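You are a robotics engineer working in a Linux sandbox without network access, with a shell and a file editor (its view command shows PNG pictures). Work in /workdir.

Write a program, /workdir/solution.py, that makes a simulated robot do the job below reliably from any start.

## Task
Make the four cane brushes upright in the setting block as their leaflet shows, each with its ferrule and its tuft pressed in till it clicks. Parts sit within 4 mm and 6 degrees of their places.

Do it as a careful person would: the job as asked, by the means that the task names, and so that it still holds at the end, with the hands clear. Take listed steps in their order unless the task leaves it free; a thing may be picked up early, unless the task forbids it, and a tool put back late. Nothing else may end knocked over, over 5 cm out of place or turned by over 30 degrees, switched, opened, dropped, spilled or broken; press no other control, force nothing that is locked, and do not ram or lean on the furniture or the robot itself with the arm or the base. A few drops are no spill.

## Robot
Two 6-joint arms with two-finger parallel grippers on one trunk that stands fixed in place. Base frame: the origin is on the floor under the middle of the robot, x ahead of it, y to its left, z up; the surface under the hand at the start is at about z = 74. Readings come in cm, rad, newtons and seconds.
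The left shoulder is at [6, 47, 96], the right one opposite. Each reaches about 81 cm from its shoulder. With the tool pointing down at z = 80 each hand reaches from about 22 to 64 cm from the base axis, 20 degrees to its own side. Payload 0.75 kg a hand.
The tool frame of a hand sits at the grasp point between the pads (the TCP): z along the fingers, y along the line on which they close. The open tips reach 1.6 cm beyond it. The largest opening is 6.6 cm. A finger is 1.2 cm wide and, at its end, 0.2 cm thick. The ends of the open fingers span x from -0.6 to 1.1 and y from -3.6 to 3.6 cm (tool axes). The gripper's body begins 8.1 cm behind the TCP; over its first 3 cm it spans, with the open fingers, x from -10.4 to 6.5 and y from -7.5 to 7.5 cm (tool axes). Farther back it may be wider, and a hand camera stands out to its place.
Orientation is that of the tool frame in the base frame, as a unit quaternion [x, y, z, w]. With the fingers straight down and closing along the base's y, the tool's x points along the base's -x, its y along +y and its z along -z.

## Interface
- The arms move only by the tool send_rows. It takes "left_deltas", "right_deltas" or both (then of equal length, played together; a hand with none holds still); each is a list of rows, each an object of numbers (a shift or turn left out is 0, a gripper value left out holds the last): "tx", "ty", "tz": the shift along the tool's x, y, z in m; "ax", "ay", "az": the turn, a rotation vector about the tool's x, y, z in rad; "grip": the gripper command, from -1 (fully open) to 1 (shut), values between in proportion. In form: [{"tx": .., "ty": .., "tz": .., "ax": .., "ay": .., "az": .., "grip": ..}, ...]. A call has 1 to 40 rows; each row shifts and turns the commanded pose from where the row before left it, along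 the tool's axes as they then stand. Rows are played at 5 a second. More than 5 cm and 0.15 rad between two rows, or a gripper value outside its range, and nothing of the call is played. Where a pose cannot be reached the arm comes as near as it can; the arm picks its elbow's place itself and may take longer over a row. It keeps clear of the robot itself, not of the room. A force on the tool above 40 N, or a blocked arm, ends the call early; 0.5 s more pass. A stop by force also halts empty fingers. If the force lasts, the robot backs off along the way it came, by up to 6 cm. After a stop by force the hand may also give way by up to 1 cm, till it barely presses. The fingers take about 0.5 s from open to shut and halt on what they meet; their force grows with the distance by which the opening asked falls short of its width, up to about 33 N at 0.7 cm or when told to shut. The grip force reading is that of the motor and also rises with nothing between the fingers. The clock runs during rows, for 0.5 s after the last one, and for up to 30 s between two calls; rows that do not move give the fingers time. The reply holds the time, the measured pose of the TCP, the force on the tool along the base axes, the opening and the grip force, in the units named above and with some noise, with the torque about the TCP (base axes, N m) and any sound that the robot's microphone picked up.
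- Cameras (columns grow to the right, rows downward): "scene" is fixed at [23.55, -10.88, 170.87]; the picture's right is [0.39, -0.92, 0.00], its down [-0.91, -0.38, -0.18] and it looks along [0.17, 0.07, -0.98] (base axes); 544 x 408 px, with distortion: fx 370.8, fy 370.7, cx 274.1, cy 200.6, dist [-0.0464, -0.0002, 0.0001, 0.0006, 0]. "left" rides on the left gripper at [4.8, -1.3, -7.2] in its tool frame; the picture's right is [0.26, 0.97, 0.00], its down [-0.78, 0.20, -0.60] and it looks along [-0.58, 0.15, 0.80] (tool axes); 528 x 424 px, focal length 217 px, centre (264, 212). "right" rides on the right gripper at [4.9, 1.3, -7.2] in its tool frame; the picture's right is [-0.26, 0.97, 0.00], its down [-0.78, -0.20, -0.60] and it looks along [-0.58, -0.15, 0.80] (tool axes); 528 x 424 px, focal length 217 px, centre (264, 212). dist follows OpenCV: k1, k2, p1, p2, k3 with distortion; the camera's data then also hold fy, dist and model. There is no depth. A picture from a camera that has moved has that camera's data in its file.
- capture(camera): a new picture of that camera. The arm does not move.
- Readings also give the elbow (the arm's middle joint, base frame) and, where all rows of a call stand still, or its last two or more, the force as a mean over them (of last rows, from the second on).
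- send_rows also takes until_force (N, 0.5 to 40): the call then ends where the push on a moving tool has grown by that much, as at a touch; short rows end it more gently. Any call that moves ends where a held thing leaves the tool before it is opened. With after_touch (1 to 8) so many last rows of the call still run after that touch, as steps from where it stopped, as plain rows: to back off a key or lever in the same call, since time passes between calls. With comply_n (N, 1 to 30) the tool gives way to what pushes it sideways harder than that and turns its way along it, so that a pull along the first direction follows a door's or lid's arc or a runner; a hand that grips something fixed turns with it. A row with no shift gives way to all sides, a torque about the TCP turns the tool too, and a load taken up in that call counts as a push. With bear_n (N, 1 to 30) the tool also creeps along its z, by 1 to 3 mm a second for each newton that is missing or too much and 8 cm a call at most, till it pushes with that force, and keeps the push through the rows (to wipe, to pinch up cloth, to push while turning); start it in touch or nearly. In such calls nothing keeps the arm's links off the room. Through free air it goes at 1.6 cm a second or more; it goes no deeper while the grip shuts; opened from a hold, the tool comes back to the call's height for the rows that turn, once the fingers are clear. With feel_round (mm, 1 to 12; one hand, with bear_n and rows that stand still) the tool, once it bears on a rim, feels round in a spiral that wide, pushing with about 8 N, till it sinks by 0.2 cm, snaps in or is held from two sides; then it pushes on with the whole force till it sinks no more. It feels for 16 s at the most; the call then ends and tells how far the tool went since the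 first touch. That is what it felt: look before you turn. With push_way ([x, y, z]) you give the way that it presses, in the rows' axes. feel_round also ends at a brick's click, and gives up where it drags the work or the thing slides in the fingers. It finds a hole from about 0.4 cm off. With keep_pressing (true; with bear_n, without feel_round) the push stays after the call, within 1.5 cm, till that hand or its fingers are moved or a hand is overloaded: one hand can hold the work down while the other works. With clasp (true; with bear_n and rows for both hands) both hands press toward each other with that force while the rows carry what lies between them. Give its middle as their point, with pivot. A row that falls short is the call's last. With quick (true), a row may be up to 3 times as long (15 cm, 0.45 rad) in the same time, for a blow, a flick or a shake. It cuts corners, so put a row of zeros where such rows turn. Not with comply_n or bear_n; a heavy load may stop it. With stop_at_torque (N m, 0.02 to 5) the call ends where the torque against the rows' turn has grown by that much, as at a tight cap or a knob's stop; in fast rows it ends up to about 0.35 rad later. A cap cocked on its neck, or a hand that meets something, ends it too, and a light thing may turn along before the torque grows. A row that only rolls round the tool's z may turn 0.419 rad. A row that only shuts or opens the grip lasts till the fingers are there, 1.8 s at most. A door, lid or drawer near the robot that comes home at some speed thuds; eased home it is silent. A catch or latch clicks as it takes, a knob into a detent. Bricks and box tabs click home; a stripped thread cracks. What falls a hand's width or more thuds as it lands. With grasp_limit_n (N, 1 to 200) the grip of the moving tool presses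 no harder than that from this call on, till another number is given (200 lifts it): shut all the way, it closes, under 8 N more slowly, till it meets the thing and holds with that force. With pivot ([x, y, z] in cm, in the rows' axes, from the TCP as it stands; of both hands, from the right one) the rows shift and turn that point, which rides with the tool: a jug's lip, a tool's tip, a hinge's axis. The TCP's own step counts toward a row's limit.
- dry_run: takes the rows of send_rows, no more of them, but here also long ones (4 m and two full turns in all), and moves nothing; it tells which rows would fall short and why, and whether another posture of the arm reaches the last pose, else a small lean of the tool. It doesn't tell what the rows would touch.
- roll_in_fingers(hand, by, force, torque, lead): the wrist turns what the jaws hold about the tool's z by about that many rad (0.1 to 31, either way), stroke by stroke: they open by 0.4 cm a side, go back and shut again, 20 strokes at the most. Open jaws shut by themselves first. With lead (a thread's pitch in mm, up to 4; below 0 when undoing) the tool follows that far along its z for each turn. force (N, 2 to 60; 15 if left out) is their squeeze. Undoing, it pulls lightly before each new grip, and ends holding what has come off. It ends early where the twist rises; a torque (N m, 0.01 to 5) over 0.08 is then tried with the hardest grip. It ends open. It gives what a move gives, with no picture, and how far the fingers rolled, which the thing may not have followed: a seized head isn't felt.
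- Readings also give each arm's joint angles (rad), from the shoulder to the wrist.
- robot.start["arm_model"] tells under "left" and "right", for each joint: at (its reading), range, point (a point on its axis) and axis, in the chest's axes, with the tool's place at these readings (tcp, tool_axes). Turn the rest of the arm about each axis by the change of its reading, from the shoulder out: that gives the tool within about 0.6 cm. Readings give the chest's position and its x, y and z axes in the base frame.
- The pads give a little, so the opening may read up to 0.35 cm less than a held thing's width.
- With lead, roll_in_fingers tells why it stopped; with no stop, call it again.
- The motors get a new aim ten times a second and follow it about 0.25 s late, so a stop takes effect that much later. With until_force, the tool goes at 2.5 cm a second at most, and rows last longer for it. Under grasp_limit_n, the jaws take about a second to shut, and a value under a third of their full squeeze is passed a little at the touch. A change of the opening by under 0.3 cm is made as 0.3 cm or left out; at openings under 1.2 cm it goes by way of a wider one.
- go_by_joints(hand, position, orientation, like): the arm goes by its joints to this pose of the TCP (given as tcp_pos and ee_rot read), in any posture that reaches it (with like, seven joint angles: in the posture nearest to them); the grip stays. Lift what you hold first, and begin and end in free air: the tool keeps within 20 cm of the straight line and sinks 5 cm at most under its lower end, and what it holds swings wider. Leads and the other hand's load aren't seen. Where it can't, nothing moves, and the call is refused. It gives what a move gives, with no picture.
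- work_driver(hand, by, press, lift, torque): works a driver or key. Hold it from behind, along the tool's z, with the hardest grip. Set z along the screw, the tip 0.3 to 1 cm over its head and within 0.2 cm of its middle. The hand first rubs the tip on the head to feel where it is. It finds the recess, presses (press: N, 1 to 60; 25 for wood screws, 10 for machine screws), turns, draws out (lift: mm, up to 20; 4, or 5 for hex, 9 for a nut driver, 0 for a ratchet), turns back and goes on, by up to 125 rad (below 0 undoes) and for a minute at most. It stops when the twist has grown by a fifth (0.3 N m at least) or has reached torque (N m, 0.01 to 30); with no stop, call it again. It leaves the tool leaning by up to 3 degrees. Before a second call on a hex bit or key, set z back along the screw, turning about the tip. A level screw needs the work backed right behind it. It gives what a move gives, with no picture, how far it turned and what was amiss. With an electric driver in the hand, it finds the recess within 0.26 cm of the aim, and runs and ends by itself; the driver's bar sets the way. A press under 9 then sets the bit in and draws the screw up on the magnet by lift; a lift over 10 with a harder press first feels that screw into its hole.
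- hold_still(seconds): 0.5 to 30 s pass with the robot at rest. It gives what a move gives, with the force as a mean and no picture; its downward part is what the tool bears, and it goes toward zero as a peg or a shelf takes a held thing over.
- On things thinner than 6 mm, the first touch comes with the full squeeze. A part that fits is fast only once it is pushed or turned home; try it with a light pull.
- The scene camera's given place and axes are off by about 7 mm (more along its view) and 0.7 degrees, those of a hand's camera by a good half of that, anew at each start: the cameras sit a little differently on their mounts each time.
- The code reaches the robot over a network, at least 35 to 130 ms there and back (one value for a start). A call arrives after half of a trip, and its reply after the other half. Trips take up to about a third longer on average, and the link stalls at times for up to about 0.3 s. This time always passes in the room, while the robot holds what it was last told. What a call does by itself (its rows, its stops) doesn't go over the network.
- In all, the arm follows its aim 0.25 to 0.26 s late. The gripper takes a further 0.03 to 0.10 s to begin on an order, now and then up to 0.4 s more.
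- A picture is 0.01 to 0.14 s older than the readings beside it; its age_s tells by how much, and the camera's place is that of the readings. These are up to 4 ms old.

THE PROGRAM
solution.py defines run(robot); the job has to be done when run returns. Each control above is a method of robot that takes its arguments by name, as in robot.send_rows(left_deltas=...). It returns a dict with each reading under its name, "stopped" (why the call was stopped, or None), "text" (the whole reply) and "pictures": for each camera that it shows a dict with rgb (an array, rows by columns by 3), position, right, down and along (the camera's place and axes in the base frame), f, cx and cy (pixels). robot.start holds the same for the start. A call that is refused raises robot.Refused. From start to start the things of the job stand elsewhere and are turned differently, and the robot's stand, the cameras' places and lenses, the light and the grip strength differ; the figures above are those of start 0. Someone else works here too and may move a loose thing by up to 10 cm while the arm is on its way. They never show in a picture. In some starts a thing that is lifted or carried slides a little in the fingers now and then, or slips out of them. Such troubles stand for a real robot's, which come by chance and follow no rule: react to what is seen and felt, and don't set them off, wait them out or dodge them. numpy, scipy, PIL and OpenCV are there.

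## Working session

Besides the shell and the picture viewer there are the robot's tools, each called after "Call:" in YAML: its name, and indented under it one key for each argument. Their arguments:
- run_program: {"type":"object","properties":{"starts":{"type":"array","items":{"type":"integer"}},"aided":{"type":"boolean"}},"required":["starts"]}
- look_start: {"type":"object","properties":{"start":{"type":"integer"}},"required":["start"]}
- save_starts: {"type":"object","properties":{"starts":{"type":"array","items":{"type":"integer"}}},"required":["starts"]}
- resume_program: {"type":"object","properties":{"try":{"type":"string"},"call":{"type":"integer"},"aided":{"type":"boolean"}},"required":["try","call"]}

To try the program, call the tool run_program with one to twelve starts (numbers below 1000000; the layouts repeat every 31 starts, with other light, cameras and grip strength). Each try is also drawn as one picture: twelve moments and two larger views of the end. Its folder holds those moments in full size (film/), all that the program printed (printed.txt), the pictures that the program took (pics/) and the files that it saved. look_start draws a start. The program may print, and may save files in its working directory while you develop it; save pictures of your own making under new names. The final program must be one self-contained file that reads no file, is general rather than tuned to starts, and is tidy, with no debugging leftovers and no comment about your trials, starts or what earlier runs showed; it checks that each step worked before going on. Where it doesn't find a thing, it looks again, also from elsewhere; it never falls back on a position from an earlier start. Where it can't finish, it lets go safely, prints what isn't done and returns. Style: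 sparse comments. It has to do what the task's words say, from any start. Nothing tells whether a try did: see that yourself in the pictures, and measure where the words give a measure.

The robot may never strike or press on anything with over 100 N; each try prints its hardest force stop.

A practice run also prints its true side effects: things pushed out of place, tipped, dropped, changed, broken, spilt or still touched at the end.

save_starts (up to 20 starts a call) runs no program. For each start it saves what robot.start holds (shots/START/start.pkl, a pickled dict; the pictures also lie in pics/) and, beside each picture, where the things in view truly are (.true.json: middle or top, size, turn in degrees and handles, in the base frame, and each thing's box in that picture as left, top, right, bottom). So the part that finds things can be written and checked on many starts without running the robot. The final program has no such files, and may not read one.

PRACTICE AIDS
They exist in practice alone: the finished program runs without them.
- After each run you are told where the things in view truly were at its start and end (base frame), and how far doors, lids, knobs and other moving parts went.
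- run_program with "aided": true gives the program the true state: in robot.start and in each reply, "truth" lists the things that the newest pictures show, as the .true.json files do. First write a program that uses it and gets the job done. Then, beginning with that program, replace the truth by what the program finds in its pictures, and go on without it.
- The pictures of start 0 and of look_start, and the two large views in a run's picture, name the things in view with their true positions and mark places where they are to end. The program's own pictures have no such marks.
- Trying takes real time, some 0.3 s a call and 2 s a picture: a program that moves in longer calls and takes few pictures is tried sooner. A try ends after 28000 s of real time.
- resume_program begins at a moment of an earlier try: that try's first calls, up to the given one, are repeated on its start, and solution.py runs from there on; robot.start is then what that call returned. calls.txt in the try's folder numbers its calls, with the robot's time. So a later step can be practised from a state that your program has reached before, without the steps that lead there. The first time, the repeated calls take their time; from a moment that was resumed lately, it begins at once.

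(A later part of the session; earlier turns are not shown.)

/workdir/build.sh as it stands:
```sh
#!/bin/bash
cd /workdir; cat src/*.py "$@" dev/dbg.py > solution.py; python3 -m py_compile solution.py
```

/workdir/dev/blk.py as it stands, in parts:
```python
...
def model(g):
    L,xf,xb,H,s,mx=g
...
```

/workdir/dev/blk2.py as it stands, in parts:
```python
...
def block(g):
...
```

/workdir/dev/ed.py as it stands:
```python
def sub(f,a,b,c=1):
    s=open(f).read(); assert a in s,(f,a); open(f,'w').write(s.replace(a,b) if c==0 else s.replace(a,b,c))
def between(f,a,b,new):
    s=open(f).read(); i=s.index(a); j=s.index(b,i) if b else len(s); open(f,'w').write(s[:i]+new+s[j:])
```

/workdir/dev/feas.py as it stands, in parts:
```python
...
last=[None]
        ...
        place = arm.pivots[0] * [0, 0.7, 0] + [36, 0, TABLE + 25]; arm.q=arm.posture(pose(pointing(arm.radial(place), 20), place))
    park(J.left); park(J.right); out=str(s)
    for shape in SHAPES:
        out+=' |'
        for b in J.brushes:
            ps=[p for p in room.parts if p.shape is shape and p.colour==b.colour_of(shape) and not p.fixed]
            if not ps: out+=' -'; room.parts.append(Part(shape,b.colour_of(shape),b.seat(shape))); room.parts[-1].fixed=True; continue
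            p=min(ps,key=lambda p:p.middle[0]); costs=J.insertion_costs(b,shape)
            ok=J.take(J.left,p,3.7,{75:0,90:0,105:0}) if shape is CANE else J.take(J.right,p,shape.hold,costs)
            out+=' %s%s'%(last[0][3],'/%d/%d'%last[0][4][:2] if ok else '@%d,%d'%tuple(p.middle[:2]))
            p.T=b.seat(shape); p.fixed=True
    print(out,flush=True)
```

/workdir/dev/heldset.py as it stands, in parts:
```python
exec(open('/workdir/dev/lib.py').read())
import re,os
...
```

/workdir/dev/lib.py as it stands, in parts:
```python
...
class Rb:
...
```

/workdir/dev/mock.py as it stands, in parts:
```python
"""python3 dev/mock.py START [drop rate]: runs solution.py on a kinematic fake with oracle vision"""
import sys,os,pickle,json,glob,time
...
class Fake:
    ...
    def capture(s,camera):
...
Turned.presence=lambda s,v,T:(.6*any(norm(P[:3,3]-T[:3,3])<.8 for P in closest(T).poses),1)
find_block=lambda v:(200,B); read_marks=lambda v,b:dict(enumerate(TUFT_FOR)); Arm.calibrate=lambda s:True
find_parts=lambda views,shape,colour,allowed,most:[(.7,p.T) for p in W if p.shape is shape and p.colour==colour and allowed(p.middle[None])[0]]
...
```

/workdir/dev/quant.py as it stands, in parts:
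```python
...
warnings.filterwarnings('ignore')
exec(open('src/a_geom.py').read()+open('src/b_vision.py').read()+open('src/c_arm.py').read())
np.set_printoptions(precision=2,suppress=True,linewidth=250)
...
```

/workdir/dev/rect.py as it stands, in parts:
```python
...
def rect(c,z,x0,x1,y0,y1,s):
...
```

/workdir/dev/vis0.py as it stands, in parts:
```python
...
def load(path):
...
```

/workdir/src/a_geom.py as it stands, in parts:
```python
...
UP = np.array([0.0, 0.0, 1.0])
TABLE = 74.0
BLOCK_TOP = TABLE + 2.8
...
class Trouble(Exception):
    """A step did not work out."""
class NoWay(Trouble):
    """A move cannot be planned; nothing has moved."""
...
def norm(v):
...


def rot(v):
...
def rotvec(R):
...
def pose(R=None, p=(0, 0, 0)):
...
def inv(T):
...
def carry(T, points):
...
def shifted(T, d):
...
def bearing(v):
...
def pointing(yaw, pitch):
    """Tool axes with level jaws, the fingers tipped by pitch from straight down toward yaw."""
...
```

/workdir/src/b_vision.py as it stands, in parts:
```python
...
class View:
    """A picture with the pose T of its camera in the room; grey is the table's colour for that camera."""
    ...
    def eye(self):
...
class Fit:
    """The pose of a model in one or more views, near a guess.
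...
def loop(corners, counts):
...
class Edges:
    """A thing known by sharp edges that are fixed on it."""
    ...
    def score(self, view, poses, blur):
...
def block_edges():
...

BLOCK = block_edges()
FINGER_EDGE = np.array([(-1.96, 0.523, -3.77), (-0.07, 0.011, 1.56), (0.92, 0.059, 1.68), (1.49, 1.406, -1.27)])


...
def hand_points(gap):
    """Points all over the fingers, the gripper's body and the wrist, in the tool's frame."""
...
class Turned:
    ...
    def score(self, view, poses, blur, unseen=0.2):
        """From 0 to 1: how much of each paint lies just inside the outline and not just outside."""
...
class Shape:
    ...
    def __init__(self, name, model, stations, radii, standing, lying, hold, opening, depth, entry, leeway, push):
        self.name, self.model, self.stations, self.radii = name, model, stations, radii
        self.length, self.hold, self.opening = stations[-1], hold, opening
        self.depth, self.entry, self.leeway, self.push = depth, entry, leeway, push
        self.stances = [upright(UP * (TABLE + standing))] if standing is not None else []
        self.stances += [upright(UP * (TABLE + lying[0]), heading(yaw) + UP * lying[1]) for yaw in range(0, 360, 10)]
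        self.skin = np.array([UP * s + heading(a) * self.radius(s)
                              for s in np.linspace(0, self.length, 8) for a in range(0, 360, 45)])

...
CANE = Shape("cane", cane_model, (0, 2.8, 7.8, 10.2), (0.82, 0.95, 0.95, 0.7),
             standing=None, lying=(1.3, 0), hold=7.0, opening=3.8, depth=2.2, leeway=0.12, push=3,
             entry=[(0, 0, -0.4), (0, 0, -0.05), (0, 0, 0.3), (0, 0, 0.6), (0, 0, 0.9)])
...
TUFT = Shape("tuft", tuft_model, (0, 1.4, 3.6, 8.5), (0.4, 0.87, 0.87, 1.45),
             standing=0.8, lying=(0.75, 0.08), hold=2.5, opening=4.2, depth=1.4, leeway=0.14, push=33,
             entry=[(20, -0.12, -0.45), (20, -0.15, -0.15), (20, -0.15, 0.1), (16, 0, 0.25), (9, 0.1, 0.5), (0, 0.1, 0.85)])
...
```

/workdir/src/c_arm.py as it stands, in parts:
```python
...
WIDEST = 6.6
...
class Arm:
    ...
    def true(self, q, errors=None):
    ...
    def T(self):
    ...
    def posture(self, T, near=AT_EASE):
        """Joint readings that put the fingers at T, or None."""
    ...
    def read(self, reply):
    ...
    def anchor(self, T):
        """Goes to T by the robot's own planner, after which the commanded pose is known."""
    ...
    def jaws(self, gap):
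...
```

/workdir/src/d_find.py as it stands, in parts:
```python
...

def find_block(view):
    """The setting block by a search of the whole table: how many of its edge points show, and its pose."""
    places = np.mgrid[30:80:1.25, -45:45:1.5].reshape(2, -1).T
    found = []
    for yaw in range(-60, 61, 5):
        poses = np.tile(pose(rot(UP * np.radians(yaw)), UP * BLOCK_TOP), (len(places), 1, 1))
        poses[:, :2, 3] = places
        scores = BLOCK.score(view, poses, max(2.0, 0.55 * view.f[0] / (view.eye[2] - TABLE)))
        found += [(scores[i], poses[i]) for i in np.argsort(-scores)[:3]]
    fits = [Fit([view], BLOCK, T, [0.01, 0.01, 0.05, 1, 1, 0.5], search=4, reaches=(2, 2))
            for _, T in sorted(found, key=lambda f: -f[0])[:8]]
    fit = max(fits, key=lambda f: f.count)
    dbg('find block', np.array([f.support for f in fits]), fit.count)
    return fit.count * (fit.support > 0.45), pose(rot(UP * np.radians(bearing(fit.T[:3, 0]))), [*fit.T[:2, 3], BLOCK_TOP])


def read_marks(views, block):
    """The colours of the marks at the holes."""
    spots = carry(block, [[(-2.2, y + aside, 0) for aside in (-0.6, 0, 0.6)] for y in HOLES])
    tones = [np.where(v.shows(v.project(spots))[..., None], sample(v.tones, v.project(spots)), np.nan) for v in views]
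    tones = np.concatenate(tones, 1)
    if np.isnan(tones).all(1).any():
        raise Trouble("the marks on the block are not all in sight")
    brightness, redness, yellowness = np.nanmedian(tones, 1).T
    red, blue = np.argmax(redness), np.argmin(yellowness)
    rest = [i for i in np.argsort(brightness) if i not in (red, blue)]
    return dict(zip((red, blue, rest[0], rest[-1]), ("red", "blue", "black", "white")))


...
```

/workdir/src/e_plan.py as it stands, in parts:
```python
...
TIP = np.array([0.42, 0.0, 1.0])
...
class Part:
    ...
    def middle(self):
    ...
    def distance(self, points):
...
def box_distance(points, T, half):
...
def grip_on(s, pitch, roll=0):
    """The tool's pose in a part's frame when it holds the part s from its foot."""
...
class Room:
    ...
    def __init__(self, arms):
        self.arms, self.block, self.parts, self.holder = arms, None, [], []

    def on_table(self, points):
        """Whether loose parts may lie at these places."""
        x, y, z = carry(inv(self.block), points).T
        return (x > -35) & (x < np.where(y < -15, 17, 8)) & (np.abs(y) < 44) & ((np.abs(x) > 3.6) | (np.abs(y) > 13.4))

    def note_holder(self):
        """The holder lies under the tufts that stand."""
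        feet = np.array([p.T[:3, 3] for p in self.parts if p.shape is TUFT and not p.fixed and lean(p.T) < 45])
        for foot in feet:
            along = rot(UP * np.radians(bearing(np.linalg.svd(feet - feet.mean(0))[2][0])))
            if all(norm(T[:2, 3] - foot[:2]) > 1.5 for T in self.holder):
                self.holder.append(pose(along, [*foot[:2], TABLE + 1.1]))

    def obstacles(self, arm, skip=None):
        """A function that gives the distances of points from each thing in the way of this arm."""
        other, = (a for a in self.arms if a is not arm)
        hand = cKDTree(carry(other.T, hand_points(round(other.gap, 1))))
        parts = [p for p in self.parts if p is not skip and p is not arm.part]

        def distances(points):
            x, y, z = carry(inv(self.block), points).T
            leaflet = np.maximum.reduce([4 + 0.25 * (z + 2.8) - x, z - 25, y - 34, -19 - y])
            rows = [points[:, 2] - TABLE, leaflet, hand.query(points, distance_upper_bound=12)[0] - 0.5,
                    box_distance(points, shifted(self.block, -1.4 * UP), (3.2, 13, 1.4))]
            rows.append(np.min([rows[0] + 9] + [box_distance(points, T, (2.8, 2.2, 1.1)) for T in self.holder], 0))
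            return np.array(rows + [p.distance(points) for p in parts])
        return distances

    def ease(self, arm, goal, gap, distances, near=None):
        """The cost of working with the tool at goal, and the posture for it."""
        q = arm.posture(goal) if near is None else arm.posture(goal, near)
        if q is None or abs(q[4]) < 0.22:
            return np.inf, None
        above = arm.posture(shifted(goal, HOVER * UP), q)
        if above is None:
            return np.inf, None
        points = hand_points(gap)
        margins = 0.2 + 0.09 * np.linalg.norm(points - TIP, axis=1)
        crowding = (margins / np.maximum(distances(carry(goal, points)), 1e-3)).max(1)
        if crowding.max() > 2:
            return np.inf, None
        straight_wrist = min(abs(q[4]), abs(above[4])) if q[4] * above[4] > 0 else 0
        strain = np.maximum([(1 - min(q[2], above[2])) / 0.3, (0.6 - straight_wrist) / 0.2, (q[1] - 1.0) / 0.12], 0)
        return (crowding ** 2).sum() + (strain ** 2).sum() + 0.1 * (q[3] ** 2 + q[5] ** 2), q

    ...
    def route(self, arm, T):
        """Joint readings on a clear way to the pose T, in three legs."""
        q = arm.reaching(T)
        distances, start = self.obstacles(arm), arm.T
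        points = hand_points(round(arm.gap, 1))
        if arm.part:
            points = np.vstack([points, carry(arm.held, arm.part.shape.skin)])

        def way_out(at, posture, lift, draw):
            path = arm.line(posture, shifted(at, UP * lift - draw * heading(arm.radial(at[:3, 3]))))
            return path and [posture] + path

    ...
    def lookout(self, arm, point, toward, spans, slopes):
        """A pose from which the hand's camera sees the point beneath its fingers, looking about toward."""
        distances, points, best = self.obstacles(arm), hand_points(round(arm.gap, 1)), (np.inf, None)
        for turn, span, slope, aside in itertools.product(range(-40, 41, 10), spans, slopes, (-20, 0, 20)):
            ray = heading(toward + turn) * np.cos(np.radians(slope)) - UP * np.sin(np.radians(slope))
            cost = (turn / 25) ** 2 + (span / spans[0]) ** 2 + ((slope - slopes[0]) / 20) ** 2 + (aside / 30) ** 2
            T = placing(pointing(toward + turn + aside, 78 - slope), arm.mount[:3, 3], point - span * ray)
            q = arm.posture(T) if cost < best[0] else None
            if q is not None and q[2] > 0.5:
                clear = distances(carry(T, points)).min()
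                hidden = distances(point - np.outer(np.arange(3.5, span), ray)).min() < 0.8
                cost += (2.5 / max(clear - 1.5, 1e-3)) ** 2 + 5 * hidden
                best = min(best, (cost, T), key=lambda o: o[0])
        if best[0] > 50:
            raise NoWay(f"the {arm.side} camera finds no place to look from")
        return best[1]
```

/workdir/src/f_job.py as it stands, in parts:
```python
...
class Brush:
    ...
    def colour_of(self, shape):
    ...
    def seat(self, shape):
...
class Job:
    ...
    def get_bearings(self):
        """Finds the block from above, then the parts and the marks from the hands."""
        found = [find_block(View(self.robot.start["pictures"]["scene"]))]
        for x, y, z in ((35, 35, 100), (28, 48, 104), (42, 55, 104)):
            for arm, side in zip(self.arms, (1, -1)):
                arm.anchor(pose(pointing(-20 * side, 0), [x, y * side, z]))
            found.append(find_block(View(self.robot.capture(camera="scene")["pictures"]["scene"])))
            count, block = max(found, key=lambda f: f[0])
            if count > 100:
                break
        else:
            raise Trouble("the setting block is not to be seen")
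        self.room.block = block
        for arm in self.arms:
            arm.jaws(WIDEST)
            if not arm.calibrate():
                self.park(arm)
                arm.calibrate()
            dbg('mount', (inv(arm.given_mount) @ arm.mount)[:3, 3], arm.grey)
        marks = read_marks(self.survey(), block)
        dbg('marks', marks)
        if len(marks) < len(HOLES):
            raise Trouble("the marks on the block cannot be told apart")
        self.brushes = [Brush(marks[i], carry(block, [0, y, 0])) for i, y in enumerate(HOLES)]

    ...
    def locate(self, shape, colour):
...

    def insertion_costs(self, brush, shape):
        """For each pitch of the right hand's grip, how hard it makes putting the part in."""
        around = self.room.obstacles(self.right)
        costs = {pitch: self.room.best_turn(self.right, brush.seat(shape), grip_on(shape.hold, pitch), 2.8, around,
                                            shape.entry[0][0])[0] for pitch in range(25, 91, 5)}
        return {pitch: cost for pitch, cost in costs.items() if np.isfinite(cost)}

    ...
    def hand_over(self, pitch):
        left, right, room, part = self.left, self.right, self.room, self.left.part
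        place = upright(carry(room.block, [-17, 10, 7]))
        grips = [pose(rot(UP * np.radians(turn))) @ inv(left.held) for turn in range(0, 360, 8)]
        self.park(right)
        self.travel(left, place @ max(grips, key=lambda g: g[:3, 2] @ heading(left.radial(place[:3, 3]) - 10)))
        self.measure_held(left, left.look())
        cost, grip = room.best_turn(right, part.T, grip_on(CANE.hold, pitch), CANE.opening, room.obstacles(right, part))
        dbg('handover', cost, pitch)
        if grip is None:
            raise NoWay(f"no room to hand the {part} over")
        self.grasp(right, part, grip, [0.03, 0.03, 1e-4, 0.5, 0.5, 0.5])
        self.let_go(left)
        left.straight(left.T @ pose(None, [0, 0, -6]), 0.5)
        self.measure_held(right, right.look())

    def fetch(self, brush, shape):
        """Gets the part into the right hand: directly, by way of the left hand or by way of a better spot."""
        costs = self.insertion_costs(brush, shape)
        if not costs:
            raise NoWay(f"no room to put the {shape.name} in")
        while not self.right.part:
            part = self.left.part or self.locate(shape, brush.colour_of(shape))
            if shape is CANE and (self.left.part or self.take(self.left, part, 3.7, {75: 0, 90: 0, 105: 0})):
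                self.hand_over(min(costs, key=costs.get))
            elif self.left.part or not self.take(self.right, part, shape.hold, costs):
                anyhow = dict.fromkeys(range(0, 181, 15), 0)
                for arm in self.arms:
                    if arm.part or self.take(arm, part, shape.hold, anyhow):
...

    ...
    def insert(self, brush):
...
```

View /workdir/start0/pics/000_scene.png

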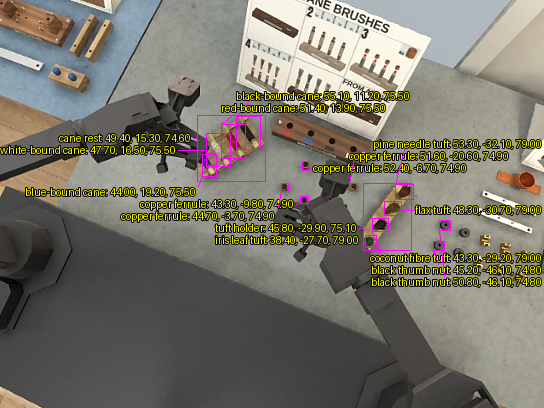

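```bash
cd /workdir; python3 - <<'E'
import cv2,glob,numpy as np,json,pickle
ims=[]
for s in (18,19,21,23,25,28):
    im=pickle.load(open(f'shots/{s}/start.pkl','rb'))['pictures']['scene']['rgb'][...,::-1].copy()
    cv2.putText(im,str(s),(3,14),0,0.5,(0,255,255),1); ims.append(im)
cv2.imwrite('v/m.png',np.vstack([np.hstack(ims[:3]),np.hstack(ims[3:])]))
d=json.load(open(glob.glob('shots/19/pics/*scene.true.json')[0]))
for t in (d if isinstance(d,list) else d['things']):
    if 'leaf' in t['name'] or 'block' in t['name']: print(t)
E
cat dev/leaf.py
```

```text
{'name': 'iris leaf tuft', 'centre': [46.2, -26.4, 79.0], 'size': [2.8, 2.8, 8.5], 'yaw': -121.0, 'tilt': 0, 'foot_top_z': [74.8, 83.3], 'box': [323, 237, 335, 252]}
import sys; sys.path.insert(0,'dev')
from rect import *
ims=[]
for s in range(31):
    c=pickle.load(open(f'shots/{s}/start.pkl','rb'))['pictures']['scene']
    im=rect(c,76,68,82,-26,-4,12)[...,::-1].copy()
    im=np.clip(im.astype(float)*1.6,0,255).astype(np.uint8)
    cv2.putText(im,str(s),(3,160),0,0.6,(255,0,0),2); ims.append(im)
ims+= [ims[0]*0]*5
cv2.imwrite('v/m.png',np.vstack([np.hstack(ims[i*6:i*6+6]) for i in range(6)]))
```

View /workdir/v/m.png

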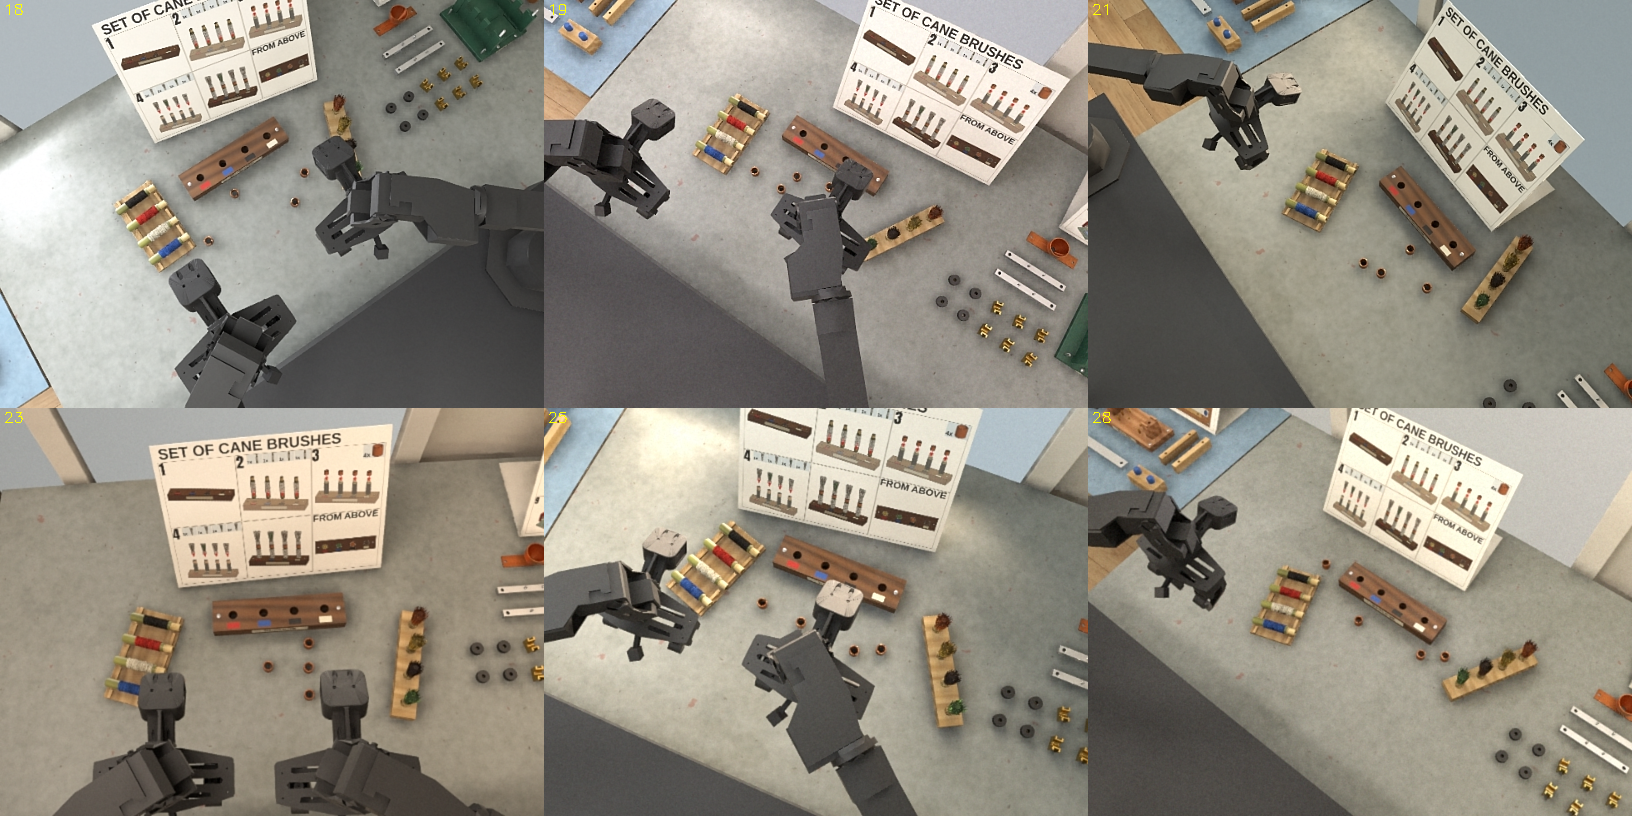

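```bash
cd /workdir; grep -rh -i "leaflet" runs/02[0-9]*/*.txt 2>/dev/null | head -5; cat > dev/leaf2.py <<'E'
import sys
exec(open('dev/lib.py').read())
cv2.setNumThreads(1)
def dbg(*a): pass
def board(th,L=29.7,W=21):
    top=np.array([np.sin(np.radians(th)),0,np.cos(np.radians(th))])*L; z=np.array([0,0,0.2])
    return Edges(loop([z+[0,W,0],z+[0,-W,0],z+top+[0,-W,0],z+top+[0,W,0]],(40,24)))
B=pose(None,[60.7,-8,BLOCK_TOP])
for s in (23,28,21,19,18):
    view=View(Rb(s).start['pictures']['scene']); out=[]
    for th in (15,20,25,30,36):
        M=board(th); best=(-1,None)
        places=np.mgrid[63:78:1.,-26:10:1.].reshape(2,-1).T
        for yaw in range(-12,13,3):
            poses=np.tile(pose(rot(UP*np.radians(yaw)),UP*TABLE),(len(places),1,1)); poses[:,:2,3]=places
            sc=M.score(view,poses,2.5); i=sc.argmax(); best=max(best,(sc[i],poses[i]),key=lambda f:f[0])
        f=Fit([view],M,best[1],[.01,.15,.05,1,1,.5],search=4,reaches=(3,2,2))
        print(s,th,'%.2f %.2f'%(best[0],f.support),f.T[:3,3],np.degrees(rotvec(f.T)))
E
python3 dev/leaf2.py
```

```text
23 15 0.49 0.55 [72.17 -8.67 74.25] [2.11 2.29 4.11]
23 20 0.52 0.83 [67.8  -9.1  74.28] [-0.36 11.77  2.2 ]
23 25 0.56 0.83 [67.82 -9.1  74.29] [-0.24  6.78  2.23]
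23 30 0.72 0.83 [67.83 -9.1  74.29] [-0.12  1.76  2.25]
23 36 0.66 0.83 [67.85 -9.1  74.29] [-0.01 -4.22  2.25]
28 15 0.43 0.91 [72.8   2.24 75.45] [-0.48 16.43  1.68]
28 20 0.51 0.91 [72.82  2.24 75.44] [-0.4  11.43  1.7 ]
28 25 0.48 0.91 [72.82  2.23 75.46] [-0.36  6.4   1.68]
28 30 0.60 0.91 [72.86  2.25 75.43] [-0.26  1.46  1.74]
28 36 0.60 0.91 [72.88  2.25 75.43] [-0.16 -4.55  1.75]
21 15 0.39 0.87 [70.32 -0.29 75.27] [-0.24 16.39 -4.19]
21 20 0.45 0.87 [70.35 -0.27 75.23] [-0.4  11.43 -4.14]
21 25 0.52 0.87 [70.36 -0.28 75.25] [-0.59  6.42 -4.13]
21 30 0.64 0.87 [70.37 -0.29 75.26] [-0.78  1.41 -4.1 ]
21 36 0.58 0.87 [70.39 -0.3  75.27] [-0.99 -4.6  -4.06]
19 15 0.39 0.40 [ 75.1  -22.26  74.39] [-0.95  5.71 10.16]
19 20 0.45 0.86 [ 71.51 -21.48  74.62] [-0.43 11.76  5.07]
19 25 0.44 0.86 [ 71.54 -21.49  74.61] [-0.2   6.75  5.09]
19 30 0.60 0.86 [ 71.55 -21.48  74.61] [0.03 1.78 5.09]
19 36 0.58 0.86 [ 71.57 -21.48  74.61] [ 0.31 -4.21  5.09]
18 15 0.41 0.74 [ 72.11 -14.91  74.13] [ 2.06  7.55 -9.83]
18 20 0.47 0.86 [ 71.36 -14.97  75.77] [  1.02   8.35 -10.44]
18 25 0.47 0.85 [ 71.37 -14.97  75.77] [  0.56   3.36 -10.47]
18 30 0.48 0.86 [ 71.39 -14.98  75.76] [  0.08  -1.61 -10.49]
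18 36 0.45 0.86 [ 71.41 -14.98  75.76] [ -0.49  -7.57 -10.5 ]
```

```bash
cd /workdir; cp -r src old/src_030; python3 - <<'E'
exec(open('dev/ed.py').read())
b,d,e,f=('src/%s.py'%n for n in ('b_vision','d_find','e_plan','f_job'))
sub(b,"self.length, self.hold, self.opening = stations[-1], hold, opening","self.length, self.lying, self.hold, self.opening = stations[-1], lying, hold, opening")
sub(b,"BLOCK = block_edges()\n","BLOCK = block_edges()\nLEAFLET = Edges(loop([(0, 21, 0), (0, -21, 0), (15.6, -21, 25.3), (15.6, 21, 25.3)], (40, 24)))\n")
between(d,"def find_block","def read_marks",'''def find_fixture(view, model, height):
    """A thing that stands on the table, by a search of all of it: how many of its edge points show, and its pose."""
    places = np.mgrid[30:85:1.25, -45:45:1.5].reshape(2, -1).T
    found = []
    for yaw in range(-60, 61, 4):
        poses = np.tile(pose(rot(UP * np.radians(yaw)), UP * height), (len(places), 1, 1))
        poses[:, :2, 3] = places
        scores = model.score(view, poses, max(2.0, 0.55 * view.f[0] / (view.eye[2] - TABLE)))
        found += [(scores[i], poses[i]) for i in np.argsort(-scores)[:3]]
    fits = [Fit([view], model, T, [0.01, 0.01, 0.05, 1, 1, 0.5], search=4, reaches=(2, 2))
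            for _, T in sorted(found, key=lambda f: -f[0])[:8]]
    fit = max(fits, key=lambda f: f.count)
    dbg('find fixture', np.array([f.support for f in fits]), fit.count, fit.T[:3, 3], bearing(fit.T[:3, 0]))
    return fit.count * (fit.support > 0.45), pose(rot(UP * np.radians(bearing(fit.T[:3, 0]))), [*fit.T[:2, 3], height])


''')
sub(e,"self.arms, self.block, self.parts, self.holder = arms, None, [], []","self.arms, self.block, self.leaflet, self.parts, self.holder = arms, None, None, [], []")
between(e,"    def on_table","    def note_holder",'''    def from_leaflet(self, points):
        x, y, z = carry(inv(self.leaflet), points).T
        outside = np.maximum([0.525 * z - 0.85 * x, np.abs(y) - 21, np.maximum(z - 26.5, x - 20)], 0)
        return np.linalg.norm(outside, axis=0) - 0.4

    def on_table(self, points):
        """Whether loose parts may lie at these places."""
        x, y, z = carry(inv(self.block), points).T
        off_block = (np.abs(x) > 3.6) | (np.abs(y) > 13.4)
        return (x > -35) & (x < 20) & (np.abs(y) < 44) & off_block & (self.from_leaflet(points) > 0)

''')
between(e,"    def obstacles","    def ease",'''    def obstacles(self, arm, skip=None, other_hand=False):
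        """A function that gives the distances of points from each thing in the way of this arm."""
        hands = [cKDTree(carry(a.T, hand_points(round(a.gap, 1)))) for a in self.arms if other_hand and a is not arm]
        parts = [p for p in self.parts if p is not skip and p is not arm.part]

        def distances(points):
            rows = [points[:, 2] - TABLE, self.from_leaflet(points),
                    box_distance(points, shifted(self.block, -1.4 * UP), (3.2, 13, 1.4))]
            rows.append(np.min([rows[0] + 9] + [box_distance(points, T, (2.8, 2.2, 1.1)) for T in self.holder], 0))
            rows += [hand.query(points, distance_upper_bound=12)[0] - 0.5 for hand in hands]
            return np.array(rows + [p.distance(points) for p in parts])
        return distances

''')
sub(e,"distances, start = self.obstacles(arm), arm.T","distances, start = self.obstacles(arm, other_hand=True), arm.T")
sub(e,"distances, points, best = self.obstacles(arm), hand_points","distances, points, best = self.obstacles(arm, other_hand=True), hand_points")
sub(f,"room.obstacles(right, part))\n        dbg('handover'","room.obstacles(right, part, True))\n        dbg('handover'")
between(f,"        found = [find_block(","        for arm in self.arms:\n            arm.jaws(WIDEST)",'''        blocks, leaflets = [], []
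        for x, y, z in ((35, 35, 100), (28, 48, 104), (42, 55, 104)):
            for arm, side in zip(self.arms, (1, -1)):
                arm.anchor(pose(pointing(-20 * side, 0), [x, y * side, z]))
            view = View(self.robot.capture(camera="scene")["pictures"]["scene"])
            blocks.append(find_fixture(view, BLOCK, BLOCK_TOP))
            leaflets.append(find_fixture(view, LEAFLET, TABLE + 0.5))
            (count, block), (leaflet_count, leaflet) = (max(found, key=lambda f: f[0]) for found in (blocks, leaflets))
            if count > 100 and leaflet_count > 45:
                break
        if count < 80 or not leaflet_count:
            raise Trouble("the setting block and its leaflet are not to be seen")
        self.room.block, self.room.leaflet = block, leaflet
''')
sub(f,'''    def insertion_costs(self, brush, shape):
        """For each pitch of the right hand's grip, how hard it makes putting the part in."""
        around = self.room.obstacles(self.right)
''','''    def insertion_costs(self, brush, part):
        """For each pitch of the right hand's grip, how hard it makes putting the part in."""
        around, shape = self.room.obstacles(self.right, part), part.shape
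''')
between(f,"        costs = self.insertion_costs(brush, shape)\n        if not costs","            if shape is CANE and (self.left.part",'''        while not self.right.part:
            part = self.left.part or self.locate(shape, brush.colour_of(shape))
            costs = self.insertion_costs(brush, part)
            if not costs:
                raise NoWay(f"no room to put the {part} in")
''')
sub(f,"costs = self.insertion_costs(brush, shape)","costs = self.insertion_costs(brush, part)")
sub('dev/feas.py',"costs=J.insertion_costs(b,shape)","costs=J.insertion_costs(b,p)")
sub('dev/feas.py',"th={}\n","th={}\n    sc=View(J.robot.start['pictures']['scene']); nb,Bs=find_fixture(sc,BLOCK,BLOCK_TOP); nl,L=find_fixture(sc,LEAFLET,TABLE+.5); room.leaflet=room.block@inv(Bs)@L if nb>80 else L; print(s,int(nb),int(nl),room.leaflet[:2,3],round(bearing(L[:3,0])),end=' ')\n")
sub('dev/feas.py',"out=str(s)","out=''")
sub('dev/mock.py',"find_block=lambda v:(200,B);","LF=pose(None,[68,-8,74.5]); find_fixture=lambda v,m,h:(200,B if m is BLOCK else LF);")
E
./build.sh; time (seq 0 30 | xargs -P 2 -n 16 python3 dev/feas.py | sort -n | cut -c1-200)
```

```text
0 214 85 [66.89 -0.88] -2  | 1.2/90/-35 0.8/90/-35 1.6/90/-35 0.7/90/145 | 4.5/55/16 3.5/55/16 4.5/50/-40 3.9/40/0 | 5.4/65/72 4.3/60/24 4.5/65/64 3.9/65/24
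1 212 93 [ 71.43 -11.07] -8  | 1.1/90/-12 0.8/90/-12 2.2/90/-12 0.6/90/168 | 4.6/55/16 3.5/55/16 3.9/55/8 4.5/45/-32 | 6.0/65/104 4.1/60/8 4.8/65/80 3.8/65/8
2 196 91 [67.7   1.89] -5  | 1.0/90/161 0.8/90/-19 1.1/105/-91 0.6/90/161 | 4.4/55/16 3.6/45/8 3.8/50/0 5.2/45/24 | 5.4/65/64 4.3/60/24 4.5/65/56 3.9/65/24
3 235 97 [68.6  -0.03] 7  | 0.8/90/-143 0.7/90/37 0.6/90/-143 0.5/90/-143 | 4.4/55/16 3.3/55/16 3.8/40/16 4.0/55/8 | 5.6/65/64 4.3/60/16 4.6/65/56 3.9/65/24
4 226 88 [67.84 -4.36] 3  | 1.1/90/-4 0.7/90/176 1.1/105/-73 0.6/90/176 | 4.7/55/0 3.6/55/16 4.0/35/0 4.4/40/-24 | 5.5/65/72 4.3/60/32 4.7/65/64 3.9/65/32
5 210 100 [ 70.89 -12.35] -7  | 0.9/90/-169 0.7/90/-169 0.7/105/-83 0.5/90/-169 | 4.6/55/16 4.2/50/-40 5.0/45/24 4.1/40/0 | 5.5/65/80 4.3/60/32 4.6/65/72 3.9/65/32
6 229 96 [72.37 -6.69] -6  | 1.0/90/7 0.7/90/7 1.5/105/-72 0.6/90/7 | 5.1/50/-32 3.7/55/16 3.8/40/0 4.5/45/24 | 5.4/65/72 4.3/60/32 4.5/65/56 3.8/65/32
7 229 95 [70.27 -4.72] 5  | 0.9/90/-9 0.7/90/-9 0.8/105/-88 0.5/90/-9 | 4.6/55/8 3.8/45/8 5.1/45/24 4.0/40/88 | 6.0/65/112 4.1/60/24 5.0/65/104 3.7/65/24
8 211 101 [70.88 -2.36] -4  | 0.9/90/-112 0.7/90/-112 1.3/90/-22 0.6/90/-112 | 4.7/55/16 3.4/55/16 3.5/35/24 3.8/55/8 | 6.0/65/64 4.3/60/32 4.9/65/48 3.9/65/16
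9 238 98 [ 68.88 -11.22] -4  | 1.0/90/-112 0.7/90/-112 1.6/105/-85 0.6/90/-112 | 4.5/55/8 3.6/55/8 4.1/45/16 4.3/55/-8 | 5.8/65/88 4.2/60/0 4.8/65/64 3.9/65/24
10 219 76 [72.05 -0.97] 3  | 1.0/105/-61 0.8/90/-144 0.6/105/-61 0.5/105/-61 | 4.7/55/0 3.6/50/0 4.1/40/16 3.7/40/0 | 5.5/65/80 4.3/60/32 4.5/65/64 3.8/65/32
11 216 97 [69.22 -2.46] 10  | 0.9/90/7 0.6/90/7 0.7/90/7 0.6/90/7 | 4.7/55/16 4.0/55/8 4.3/40/24 4.1/50/8 | 6.1/65/104 4.2/60/16 4.9/65/80 3.8/65/16
12 216 115 [68.73 -1.46] -8  | 0.9/105/-67 0.7/90/-153 0.6/105/-67 0.5/90/-153 | 4.4/55/8 3.5/55/16 3.9/55/-16 - | 6.1/60/104 4.1/60/16 5.3/65/80 3.8/65/16
13 225 70 [ 68.14 -11.05] 1  | 1.0/90/-160 0.7/90/-160 0.6/105/-77 0.5/90/-160 | 4.8/55/16 3.6/50/8 3.8/55/16 4.3/40/0 | 6.1/65/88 4.2/60/0 5.0/65/72 3.9/65/0
14 240 103 [70.07  3.05] -6  | 1.0/105/-69 0.8/90/-152 0.6/105/-69 0.5/90/-152 | 4.6/55/16 3.8/55/0 3.8/55/8 4.7/40/24 | 5.9/65/80 4.3/60/24 4.8/65/64 3.9/65/32
15 231 85 [68.84 -0.34] 5  | 1.3/90/-35 0.8/90/-35 3.4/90/-35 0.8/90/145 | 4.4/55/16 3.8/55/8 3.8/40/16 4.9/50/-40 | 5.5/65/72 4.3/60/24 4.6/65/56 3.9/65/24
16 190 115 [ 69.26 -11.58] -9  | 0.8/90/-144 0.7/90/-144 0.5/90/-144 0.5/90/-144 | 4.4/55/16 3.6/55/16 3.8/35/8 3.8/40/8 | 6.0/65/-64 4.1/60/24 5.1/65/104 3.8/65/24
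17 221 65 [70.71 -2.49] -5  | 0.9/105/-80 0.7/90/-80 1.1/105/-53 0.6/105/-80 | 4.7/55/16 3.6/55/8 3.8/50/0 4.6/40/-32 | 5.5/65/72 4.3/60/24 4.6/65/64 3.9/65/24
18 231 80 [ 70.47 -15.01] -11  | 2.0/105/-65 0.8/90/-176 6.3/105/-44 0.7/105/-93 | 4.5/55/8 4.2/50/24 4.1/50/-48 4.0/40/8 | 5.5/65/64 4.3/60/24 4.5/65/56 3.9/65/24
19 0 101 [ 71.57 -21.48] 5  | 1.0/105/-88 0.7/90/-88 1.1/105/-61 0.6/90/-88 | 4.6/55/16 3.7/45/24 3.8/40/0 4.3/40/-8 | 5.4/65/56 4.3/60/24 4.5/65/48 3.9/65/24
20 224 82 [ 72.66 -14.93] -4  | 1.0/105/-77 0.7/90/-160 0.6/105/-77 0.6/105/-77 | 5.1/55/-48 3.7/45/0 3.9/35/0 4.2/40/-32 | 5.4/65/56 4.3/60/24 4.5/65/48 3.9/65/32
21 228 109 [71.21  1.06] -4  | 0.8/90/-64 0.6/90/-64 0.5/90/-64 0.4/90/-64 | 4.5/55/16 3.3/55/16 3.5/55/8 3.9/55/8 | inf@66,-27 4.3/60/16 inf@71,-26 4.0/65/16
22 226 104 [70.84  0.48] -2  | 1.0/105/-85 0.8/90/-168 0.9/105/-57 0.6/105/-85 | 4.4/55/16 3.3/55/8 3.8/40/16 4.0/55/0 | 6.7/65/72 4.2/60/-8 5.6/55/56 3.9/65/16
23 222 107 [68.79 -8.98] 2  | 1.1/90/-18 0.7/90/-18 2.8/105/-70 0.7/90/-18 | 4.4/55/16 3.6/55/8 3.8/35/8 4.1/50/0 | 5.5/65/72 4.3/60/24 4.5/65/64 3.9/65/24
24 0 112 [69.44 -6.64] 1  | 0.8/90/-168 0.6/90/-168 0.6/105/-85 0.4/90/-168 | 5.0/55/-48 3.9/50/-16 - - | 5.6/65/88 4.2/60/0 4.7/65/80 3.8/65/0
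25 0 68 [71.61 -2.73] 9  | 1.4/105/-93 0.8/90/-18 3.2/105/-70 0.7/90/-18 | 4.4/55/8 3.6/55/8 3.8/35/32 3.9/50/-8 | 6.3/60/112 4.1/60/24 5.3/60/96 3.8/65/24
26 228 90 [69.72 -9.07] -6  | 1.0/105/-69 0.7/90/17 0.8/105/-69 0.5/90/17 | 4.5/55/16 3.7/45/8 3.8/35/8 4.1/35/8 | 5.4/65/56 4.3/60/24 4.5/65/48 3.9/65/32
27 183 67 [ 69.72 -16.83] -2  | 0.9/90/14 0.6/90/14 0.6/90/14 0.6/90/14 | 4.4/55/16 4.3/55/-24 3.9/40/8 4.1/55/8 | 6.0/65/104 4.1/60/8 5.1/65/88 3.8/65/8
28 215 105 [72.84  0.94] 2  | 0.8/90/-72 0.6/90/-72 0.5/105/-72 0.5/90/-72 | 4.5/55/8 3.6/55/-8 5.4/55/-32 inf@60,10 | 5.4/65/56 4.3/60/16 4.5/65/48 3.9/65/16
29 238 101 [73.16  0.34] 4  | 1.1/105/-83 0.7/90/0 1.5/105/-57 0.7/105/-83 | 4.5/55/16 3.5/55/8 3.7/55/8 4.5/40/24 | 7.1/65/-56 4.1/60/24 5.7/35/96 3.8/65/24
30 227 67 [69.25  4.11] -1  | 0.9/90/-176 0.7/90/-176 0.7/105/-93 0.5/90/-176 | 4.3/55/24 3.5/55/16 4.2/40/24 4.0/55/8 | 5.5/65/64 4.3/60/24 4.6/65/56 3.9/65/24
real	6m43.126s
user	12m28.876s
sys	0m19.736s
```

```bash
cd /workdir; python3 - <<'E'
import glob,json,collections,numpy as np
np.set_printoptions(precision=1,suppress=True)
D=collections.defaultdict(list)
for f in glob.glob('shots/*/pics/*.true.json'):
    d=json.load(open(f))
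    for t in (d if isinstance(d,list) else d['things']): D[t['name']].append(t)
for n,ts in D.items():
    c=np.array([t['centre'] for t in ts]); print(n,len(ts),c.min(0),c.max(0),ts[0].get('size'))
for s in (21,):
  d=json.load(open(glob.glob(f'shots/{s}/pics/*scene.true.json')[0]))
  for t in (d if isinstance(d,list) else d['things']):
    if 'tuft' in t['name']: print(t['name'],t['centre'],t['yaw'])
E
python3 - <<'E'
import cv2,glob,numpy as np,json,pickle,sys
sys.path.insert(0,'/workdir/dev')
from rect import *
ims=[]
for s in (0,2,7,11,12,18,19,25):
    c=pickle.load(open(f'/workdir/shots/{s}/start.pkl','rb'))['pictures']['scene']
    im=rect(c,74.5,25,85,-80,-15,5)[...,::-1].copy(); cv2.putText(im,str(s),(3,20),0,0.6,(255,0,0),2); ims.append(im)
cv2.imwrite('/workdir/v/m.png',np.vstack([np.hstack(ims[:4]),np.hstack(ims[4:])]))
E
cat dev/rect.py | head -12
```

```text
red-bound cane 93 [45.4 11.3 75.5] [60.2 20.3 75.5] [1.9, 1.9, 10.2]
copper ferrule 363 [ 41.6 -27.3  74.9] [60.1 10.8 74.9] [1.9, 1.9, 1.8]
blue-bound cane 93 [36.4  9.1 75.5] [51.  20.9 75.5] [1.9, 1.9, 10.2]
black-bound cane 93 [49.5  8.6 75.5] [64.8 21.8 75.5] [1.9, 1.9, 10.2]
white-bound cane 93 [40.9 10.7 75.5] [55.6 19.4 75.5] [1.9, 1.9, 10.2]
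flax tuft 93 [ 44.8 -36.5  79. ] [ 66.3 -22.6  79. ] [2.8, 2.8, 8.5]
iris leaf tuft 93 [ 35.1 -37.2  79. ] [ 56.2 -22.8  79. ] [2.8, 2.8, 8.5]
pine needle tuft 93 [ 49.7 -39.1  79. ] [ 71.3 -21.6  79. ] [2.8, 2.8, 8.5]
coconut fibre tuft 93 [ 39.9 -34.9  79. ] [ 61.2 -23.7  79. ] [2.8, 2.8, 8.5]
tuft holder 78 [ 42.4 -33.8  75.1] [ 59.4 -23.2  75.1] [4.4, 21.0, 2.2]
black thumb nut 108 [ 45.2 -51.5  74.8] [ 50.8 -46.1  74.8] [2.4, 2.4, 1.6]
cane rest 84 [43.  11.3 74.6] [54.5 19.5 74.6] [10.0, 19.0, 1.2]
brass bearing block 30 [ 44.9 -68.   75.1] [ 50.7 -57.   75.1] [1.5, 2.6, 2.2]
cane brush leaflet 3 [79.9 -7.6 87.3] [79.9 -7.6 87.3] [42.0, 19.3, 26.5]
flax tuft [66.3, -27.8, 79.0] -77.0
iris leaf tuft [56.2, -30.2, 79.0] -77.0
pine needle tuft [71.3, -26.6, 79.0] -77.0
coconut fibre tuft [61.2, -29.0, 79.0] -77.0
import pickle,cv2,numpy as np
def proj(c,P):
    d=np.asarray(P,float)-c['position']; z=d@c['along']; x=d@c['right']/z; y=d@c['down']/z
    if 'dist' in c:
        k1,k2,p1,p2,k3=c['dist']; r=x*x+y*y; g=1+k1*r+k2*r*r+k3*r**3
        x,y=x*g+2*p1*x*y+p2*(r+2*x*x),y*g+p1*(r+2*y*y)+2*p2*x*y
    return np.stack([c['cx']+c['f']*x,c['cy']+c.get('fy',c['f'])*y],-1)
def rect(c,z,x0,x1,y0,y1,s):
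    X,Y=np.meshgrid(np.arange(x1,x0,-1/s),np.arange(y1,y0,-1/s),indexing='ij')
    uv=proj(c,np.stack([X,Y,np.full_like(X,z)],-1)).astype(np.float32)
    return cv2.remap(c['rgb'],uv[...,0],uv[...,1],cv2.INTER_CUBIC)
if __name__=='__main__':
```

View /workdir/v/m.png

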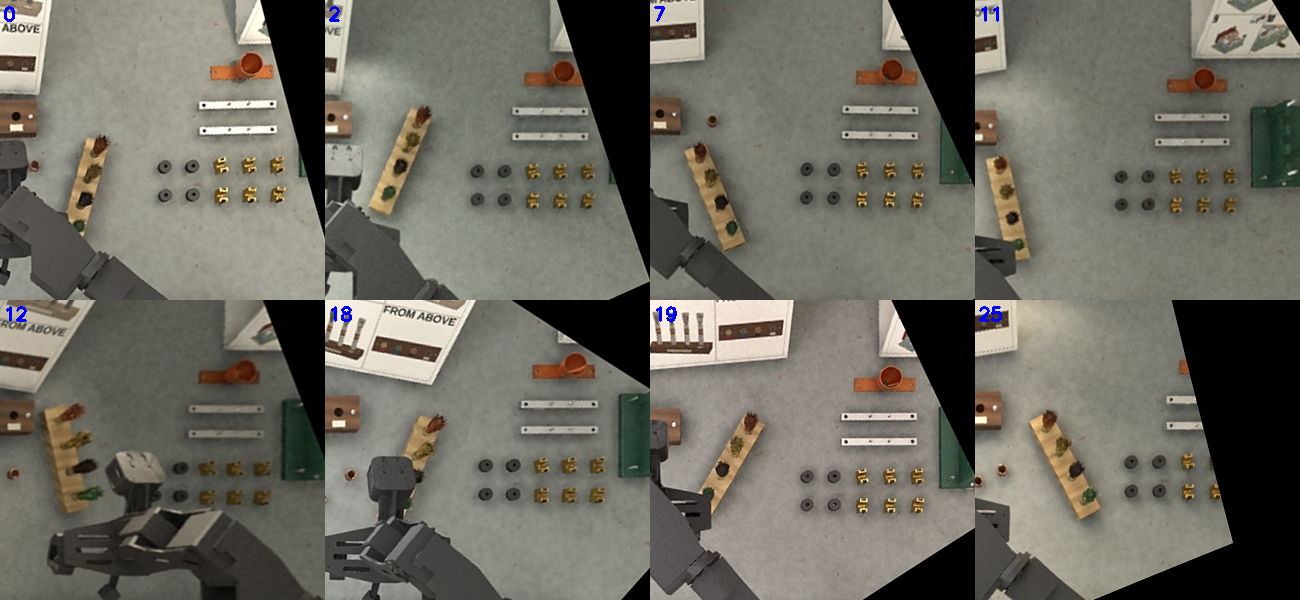

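```bash
cd /workdir; python3 - <<'E'
exec(open('dev/ed.py').read())
e='src/e_plan.py'
sub(e,"""            rows = [points[:, 2] - TABLE, self.from_leaflet(points),
""","""            beyond = -36.5 - carry(inv(self.block), points)[:, 1]
            clutter = np.maximum(-beyond, points[:, 2] - TABLE - np.interp(beyond, (8, 14), (1.7, 6)))
            rows = [points[:, 2] - TABLE, self.from_leaflet(points), clutter,
""")
s=open('dev/feas.py').read()
s=s.replace("            p.T=b.seat(shape); p.fixed=True","""            if not ok:
                d=room.obstacles(J.right,p); print(costs)
                for pitch in (45,55,65):
                  for turn in range(-60,121,15):
                    G=p.T@pose(rot(UP*np.radians(turn)))@grip_on(shape.hold,pitch); q=J.right.posture(G); P=hand_points(shape.opening)
                    c=((0.2+0.09*np.linalg.norm(P-TIP,axis=1))/np.maximum(d(carry(G,P)),1e-3)).max(1)
                    print(pitch,turn,q,c.argmax(),c.max().round(1),J.right.posture(shifted(G,5*UP)) is not None)
                sys.exit()
            p.T=b.seat(shape); p.fixed=True""")
open('/tmp/f.py','w').write(s)
E
python3 /tmp/f.py 21
```

```text
21 228 109 [71.21  1.06] -4 {45: np.float64(3.8460636635666026), 50: np.float64(2.70190632953174), 55: np.float64(2.5909686752903935), 60: np.float64(2.028344922365389), 65: np.float64(2.055892168097669), 70: np.float64(1.7388438414686525), 75: np.float64(1.5798689892162432), 80: np.float64(1.6993120163371942), 85: np.float64(1.902624298916347), 90: np.float64(2.6169240320595657)}
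45 -60 None 11 1420.3 False
45 -45 [ 0.53  1.16  0.76 -0.85  1.15  1.65] 11 1407.0 True
45 -30 [ 0.51  1.    1.09 -0.95  0.84  1.61] 8 1455.9 True
45 -15 [ 0.46  0.91  1.29 -1.05  0.57  1.53] 13 1215.9 True
45 0 [ 0.4   0.85  1.41 -1.12  0.31  1.38] 13 1202.0 True
45 15 [ 0.32  0.83  1.46 -0.52  0.09  0.56] 13 1186.9 True
45 30 [ 0.25  0.84  1.44  1.08  0.22 -1.27] 13 1231.7 True
45 45 [ 0.18  0.88  1.34  1.09  0.47 -1.49] 13 1230.5 True
45 60 [ 0.12  0.96  1.17  0.98  0.74 -1.59] 13 1274.4 True
45 75 [ 0.09  1.09  0.9   0.88  1.03 -1.65] 15 914.6 True
45 90 None 15 793.0 False
45 105 None 14 3.3 False
45 120 None 14 914.6 False
55 -60 None 9 1936.0 False
55 -45 [ 0.57  1.19  0.8  -1.05  1.17  1.81] 11 1368.9 True
55 -30 [ 0.55  1.02  1.16 -1.24  0.86  1.89] 8 1481.9 True
55 -15 [ 0.49  0.92  1.38 -1.51  0.6   1.99] 13 1179.2 True
55 0 [ 0.42  0.86  1.52  1.17 -0.37 -0.9 ] 13 1343.6 True
55 15 [ 0.33  0.83  1.57  0.23 -0.23 -0.19] 13 1303.4 True
55 30 [ 0.23  0.84  1.55 -0.92 -0.3   0.73] 13 1343.6 True
55 45 [ 0.15  0.89  1.44 -1.5  -0.51  1.09] 13 1230.5 True
55 60 [ 0.09  0.98  1.25  1.32  0.76 -1.92] 13 1262.1 True
55 75 [ 0.05  1.12  0.95  1.11  1.05 -1.84] 15 938.6 True
55 90 None 15 41.7 False
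55 105 None 4 1.6 False
55 120 None 14 793.0 False
65 -60 None 9 1889.6 False
65 -45 None 11 1368.9 True
65 -30 [ 0.58  1.07  1.18 -1.48  0.95  2.11] 8 1439.5 True
65 -15 [ 0.52  0.96  1.43  1.3  -0.72 -0.81] 3 1394.1 True
65 0 [ 0.43  0.9   1.58  0.78 -0.57 -0.5 ] 13 1334.7 True
65 15 [ 0.33  0.87  1.64  0.12 -0.51 -0.08] 13 1294.2 True
65 30 [ 0.22  0.88  1.61 -0.56 -0.54  0.36] 13 1334.7 True
65 45 [ 0.12  0.93  1.49 -1.13 -0.66  0.72] 4 1394.1 True
65 60 [ 0.06  1.02  1.28 -1.55 -0.86  0.96] 13 1282.5 True
65 75 [ 0.02  1.17  0.96  1.31  1.12 -2.  ] 15 793.0 True
65 90 None 15 1.6 False
65 105 None 4 1.3 False
65 120 None 14 4.2 False
```

```bash
cd /workdir; python3 - <<'E'
s=open('dev/feas.py').read()
s=s.replace("    sc=View(J.robot.start['pictures']['scene']); nb,Bs=find_fixture(sc,BLOCK,BLOCK_TOP); nl,L=find_fixture(sc,LEAFLET,TABLE+.5); room.leaflet=room.block@inv(Bs)@L if nb>80 else L; print(s,int(nb),int(nl),room.leaflet[:2,3],round(bearing(L[:3,0])),end=' ')\n","    room.leaflet=pose(None,[67.5,0 if s==21 else -8,74.5])\n").replace("out=''","out=str(s)")
s=s.replace("        for b in J.brushes:\n","        for b in (J.brushes if shape is not TUFT else [J.brushes[i] for i in (1,3,0,2)]):\n")
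s=s.replace("            p=min(ps,key=lambda p:p.middle[0]);","            p=min(ps,key=lambda p:p.middle[0])\n            if shape is not TUFT: p.T=b.seat(shape); p.fixed=True; continue\n            pass;")
s=s.replace("            p.T=b.seat(shape); p.fixed=True\n    print","            out+='(%.1f)'%costs.get(last[0][4][0],0) if ok else ''; p.T=b.seat(shape); p.fixed=True\n    print")
open('/tmp/f.py','w').write(s)
E
echo 21 0 7 11 16 22 25 29 | xargs -P 2 -n 4 python3 /tmp/f.py | sort -n
```

```text
0 | | | 4.2/60/-16(1.7) 4.1/65/-16(1.5) 6.3/65/-72(2.7) 5.0/55/-16(2.2)
7 | | | 4.3/60/0(1.7) 4.7/55/24(1.9) 5.7/65/-32(2.7) 5.0/65/-32(1.9)
11 | | | 4.2/60/8(1.8) 4.2/60/16(1.8) 5.8/65/64(2.7) 4.9/65/64(1.9)
16 | | | 4.4/60/0(1.7) 4.5/60/8(2.0) 5.6/65/-24(2.7) 4.8/65/-24(1.9)
21 | | | 4.3/60/8(1.7) 4.2/65/8(1.4) 6.8/60/64(3.2) 6.0/55/48(2.2)
22 | | | 4.2/60/-8(1.7) 4.1/65/-8(1.4) 8.4/55/-16(5.1) 5.9/55/-16(2.2)
25 | | | 4.4/60/-24(1.7) 4.2/65/-8(1.5) 5.6/65/-24(2.7) 5.0/65/-24(1.9)
29 | | | 4.4/60/-24(1.7) 4.2/65/-16(1.4) 5.6/65/-24(2.7) 5.2/65/-24(1.9)
```

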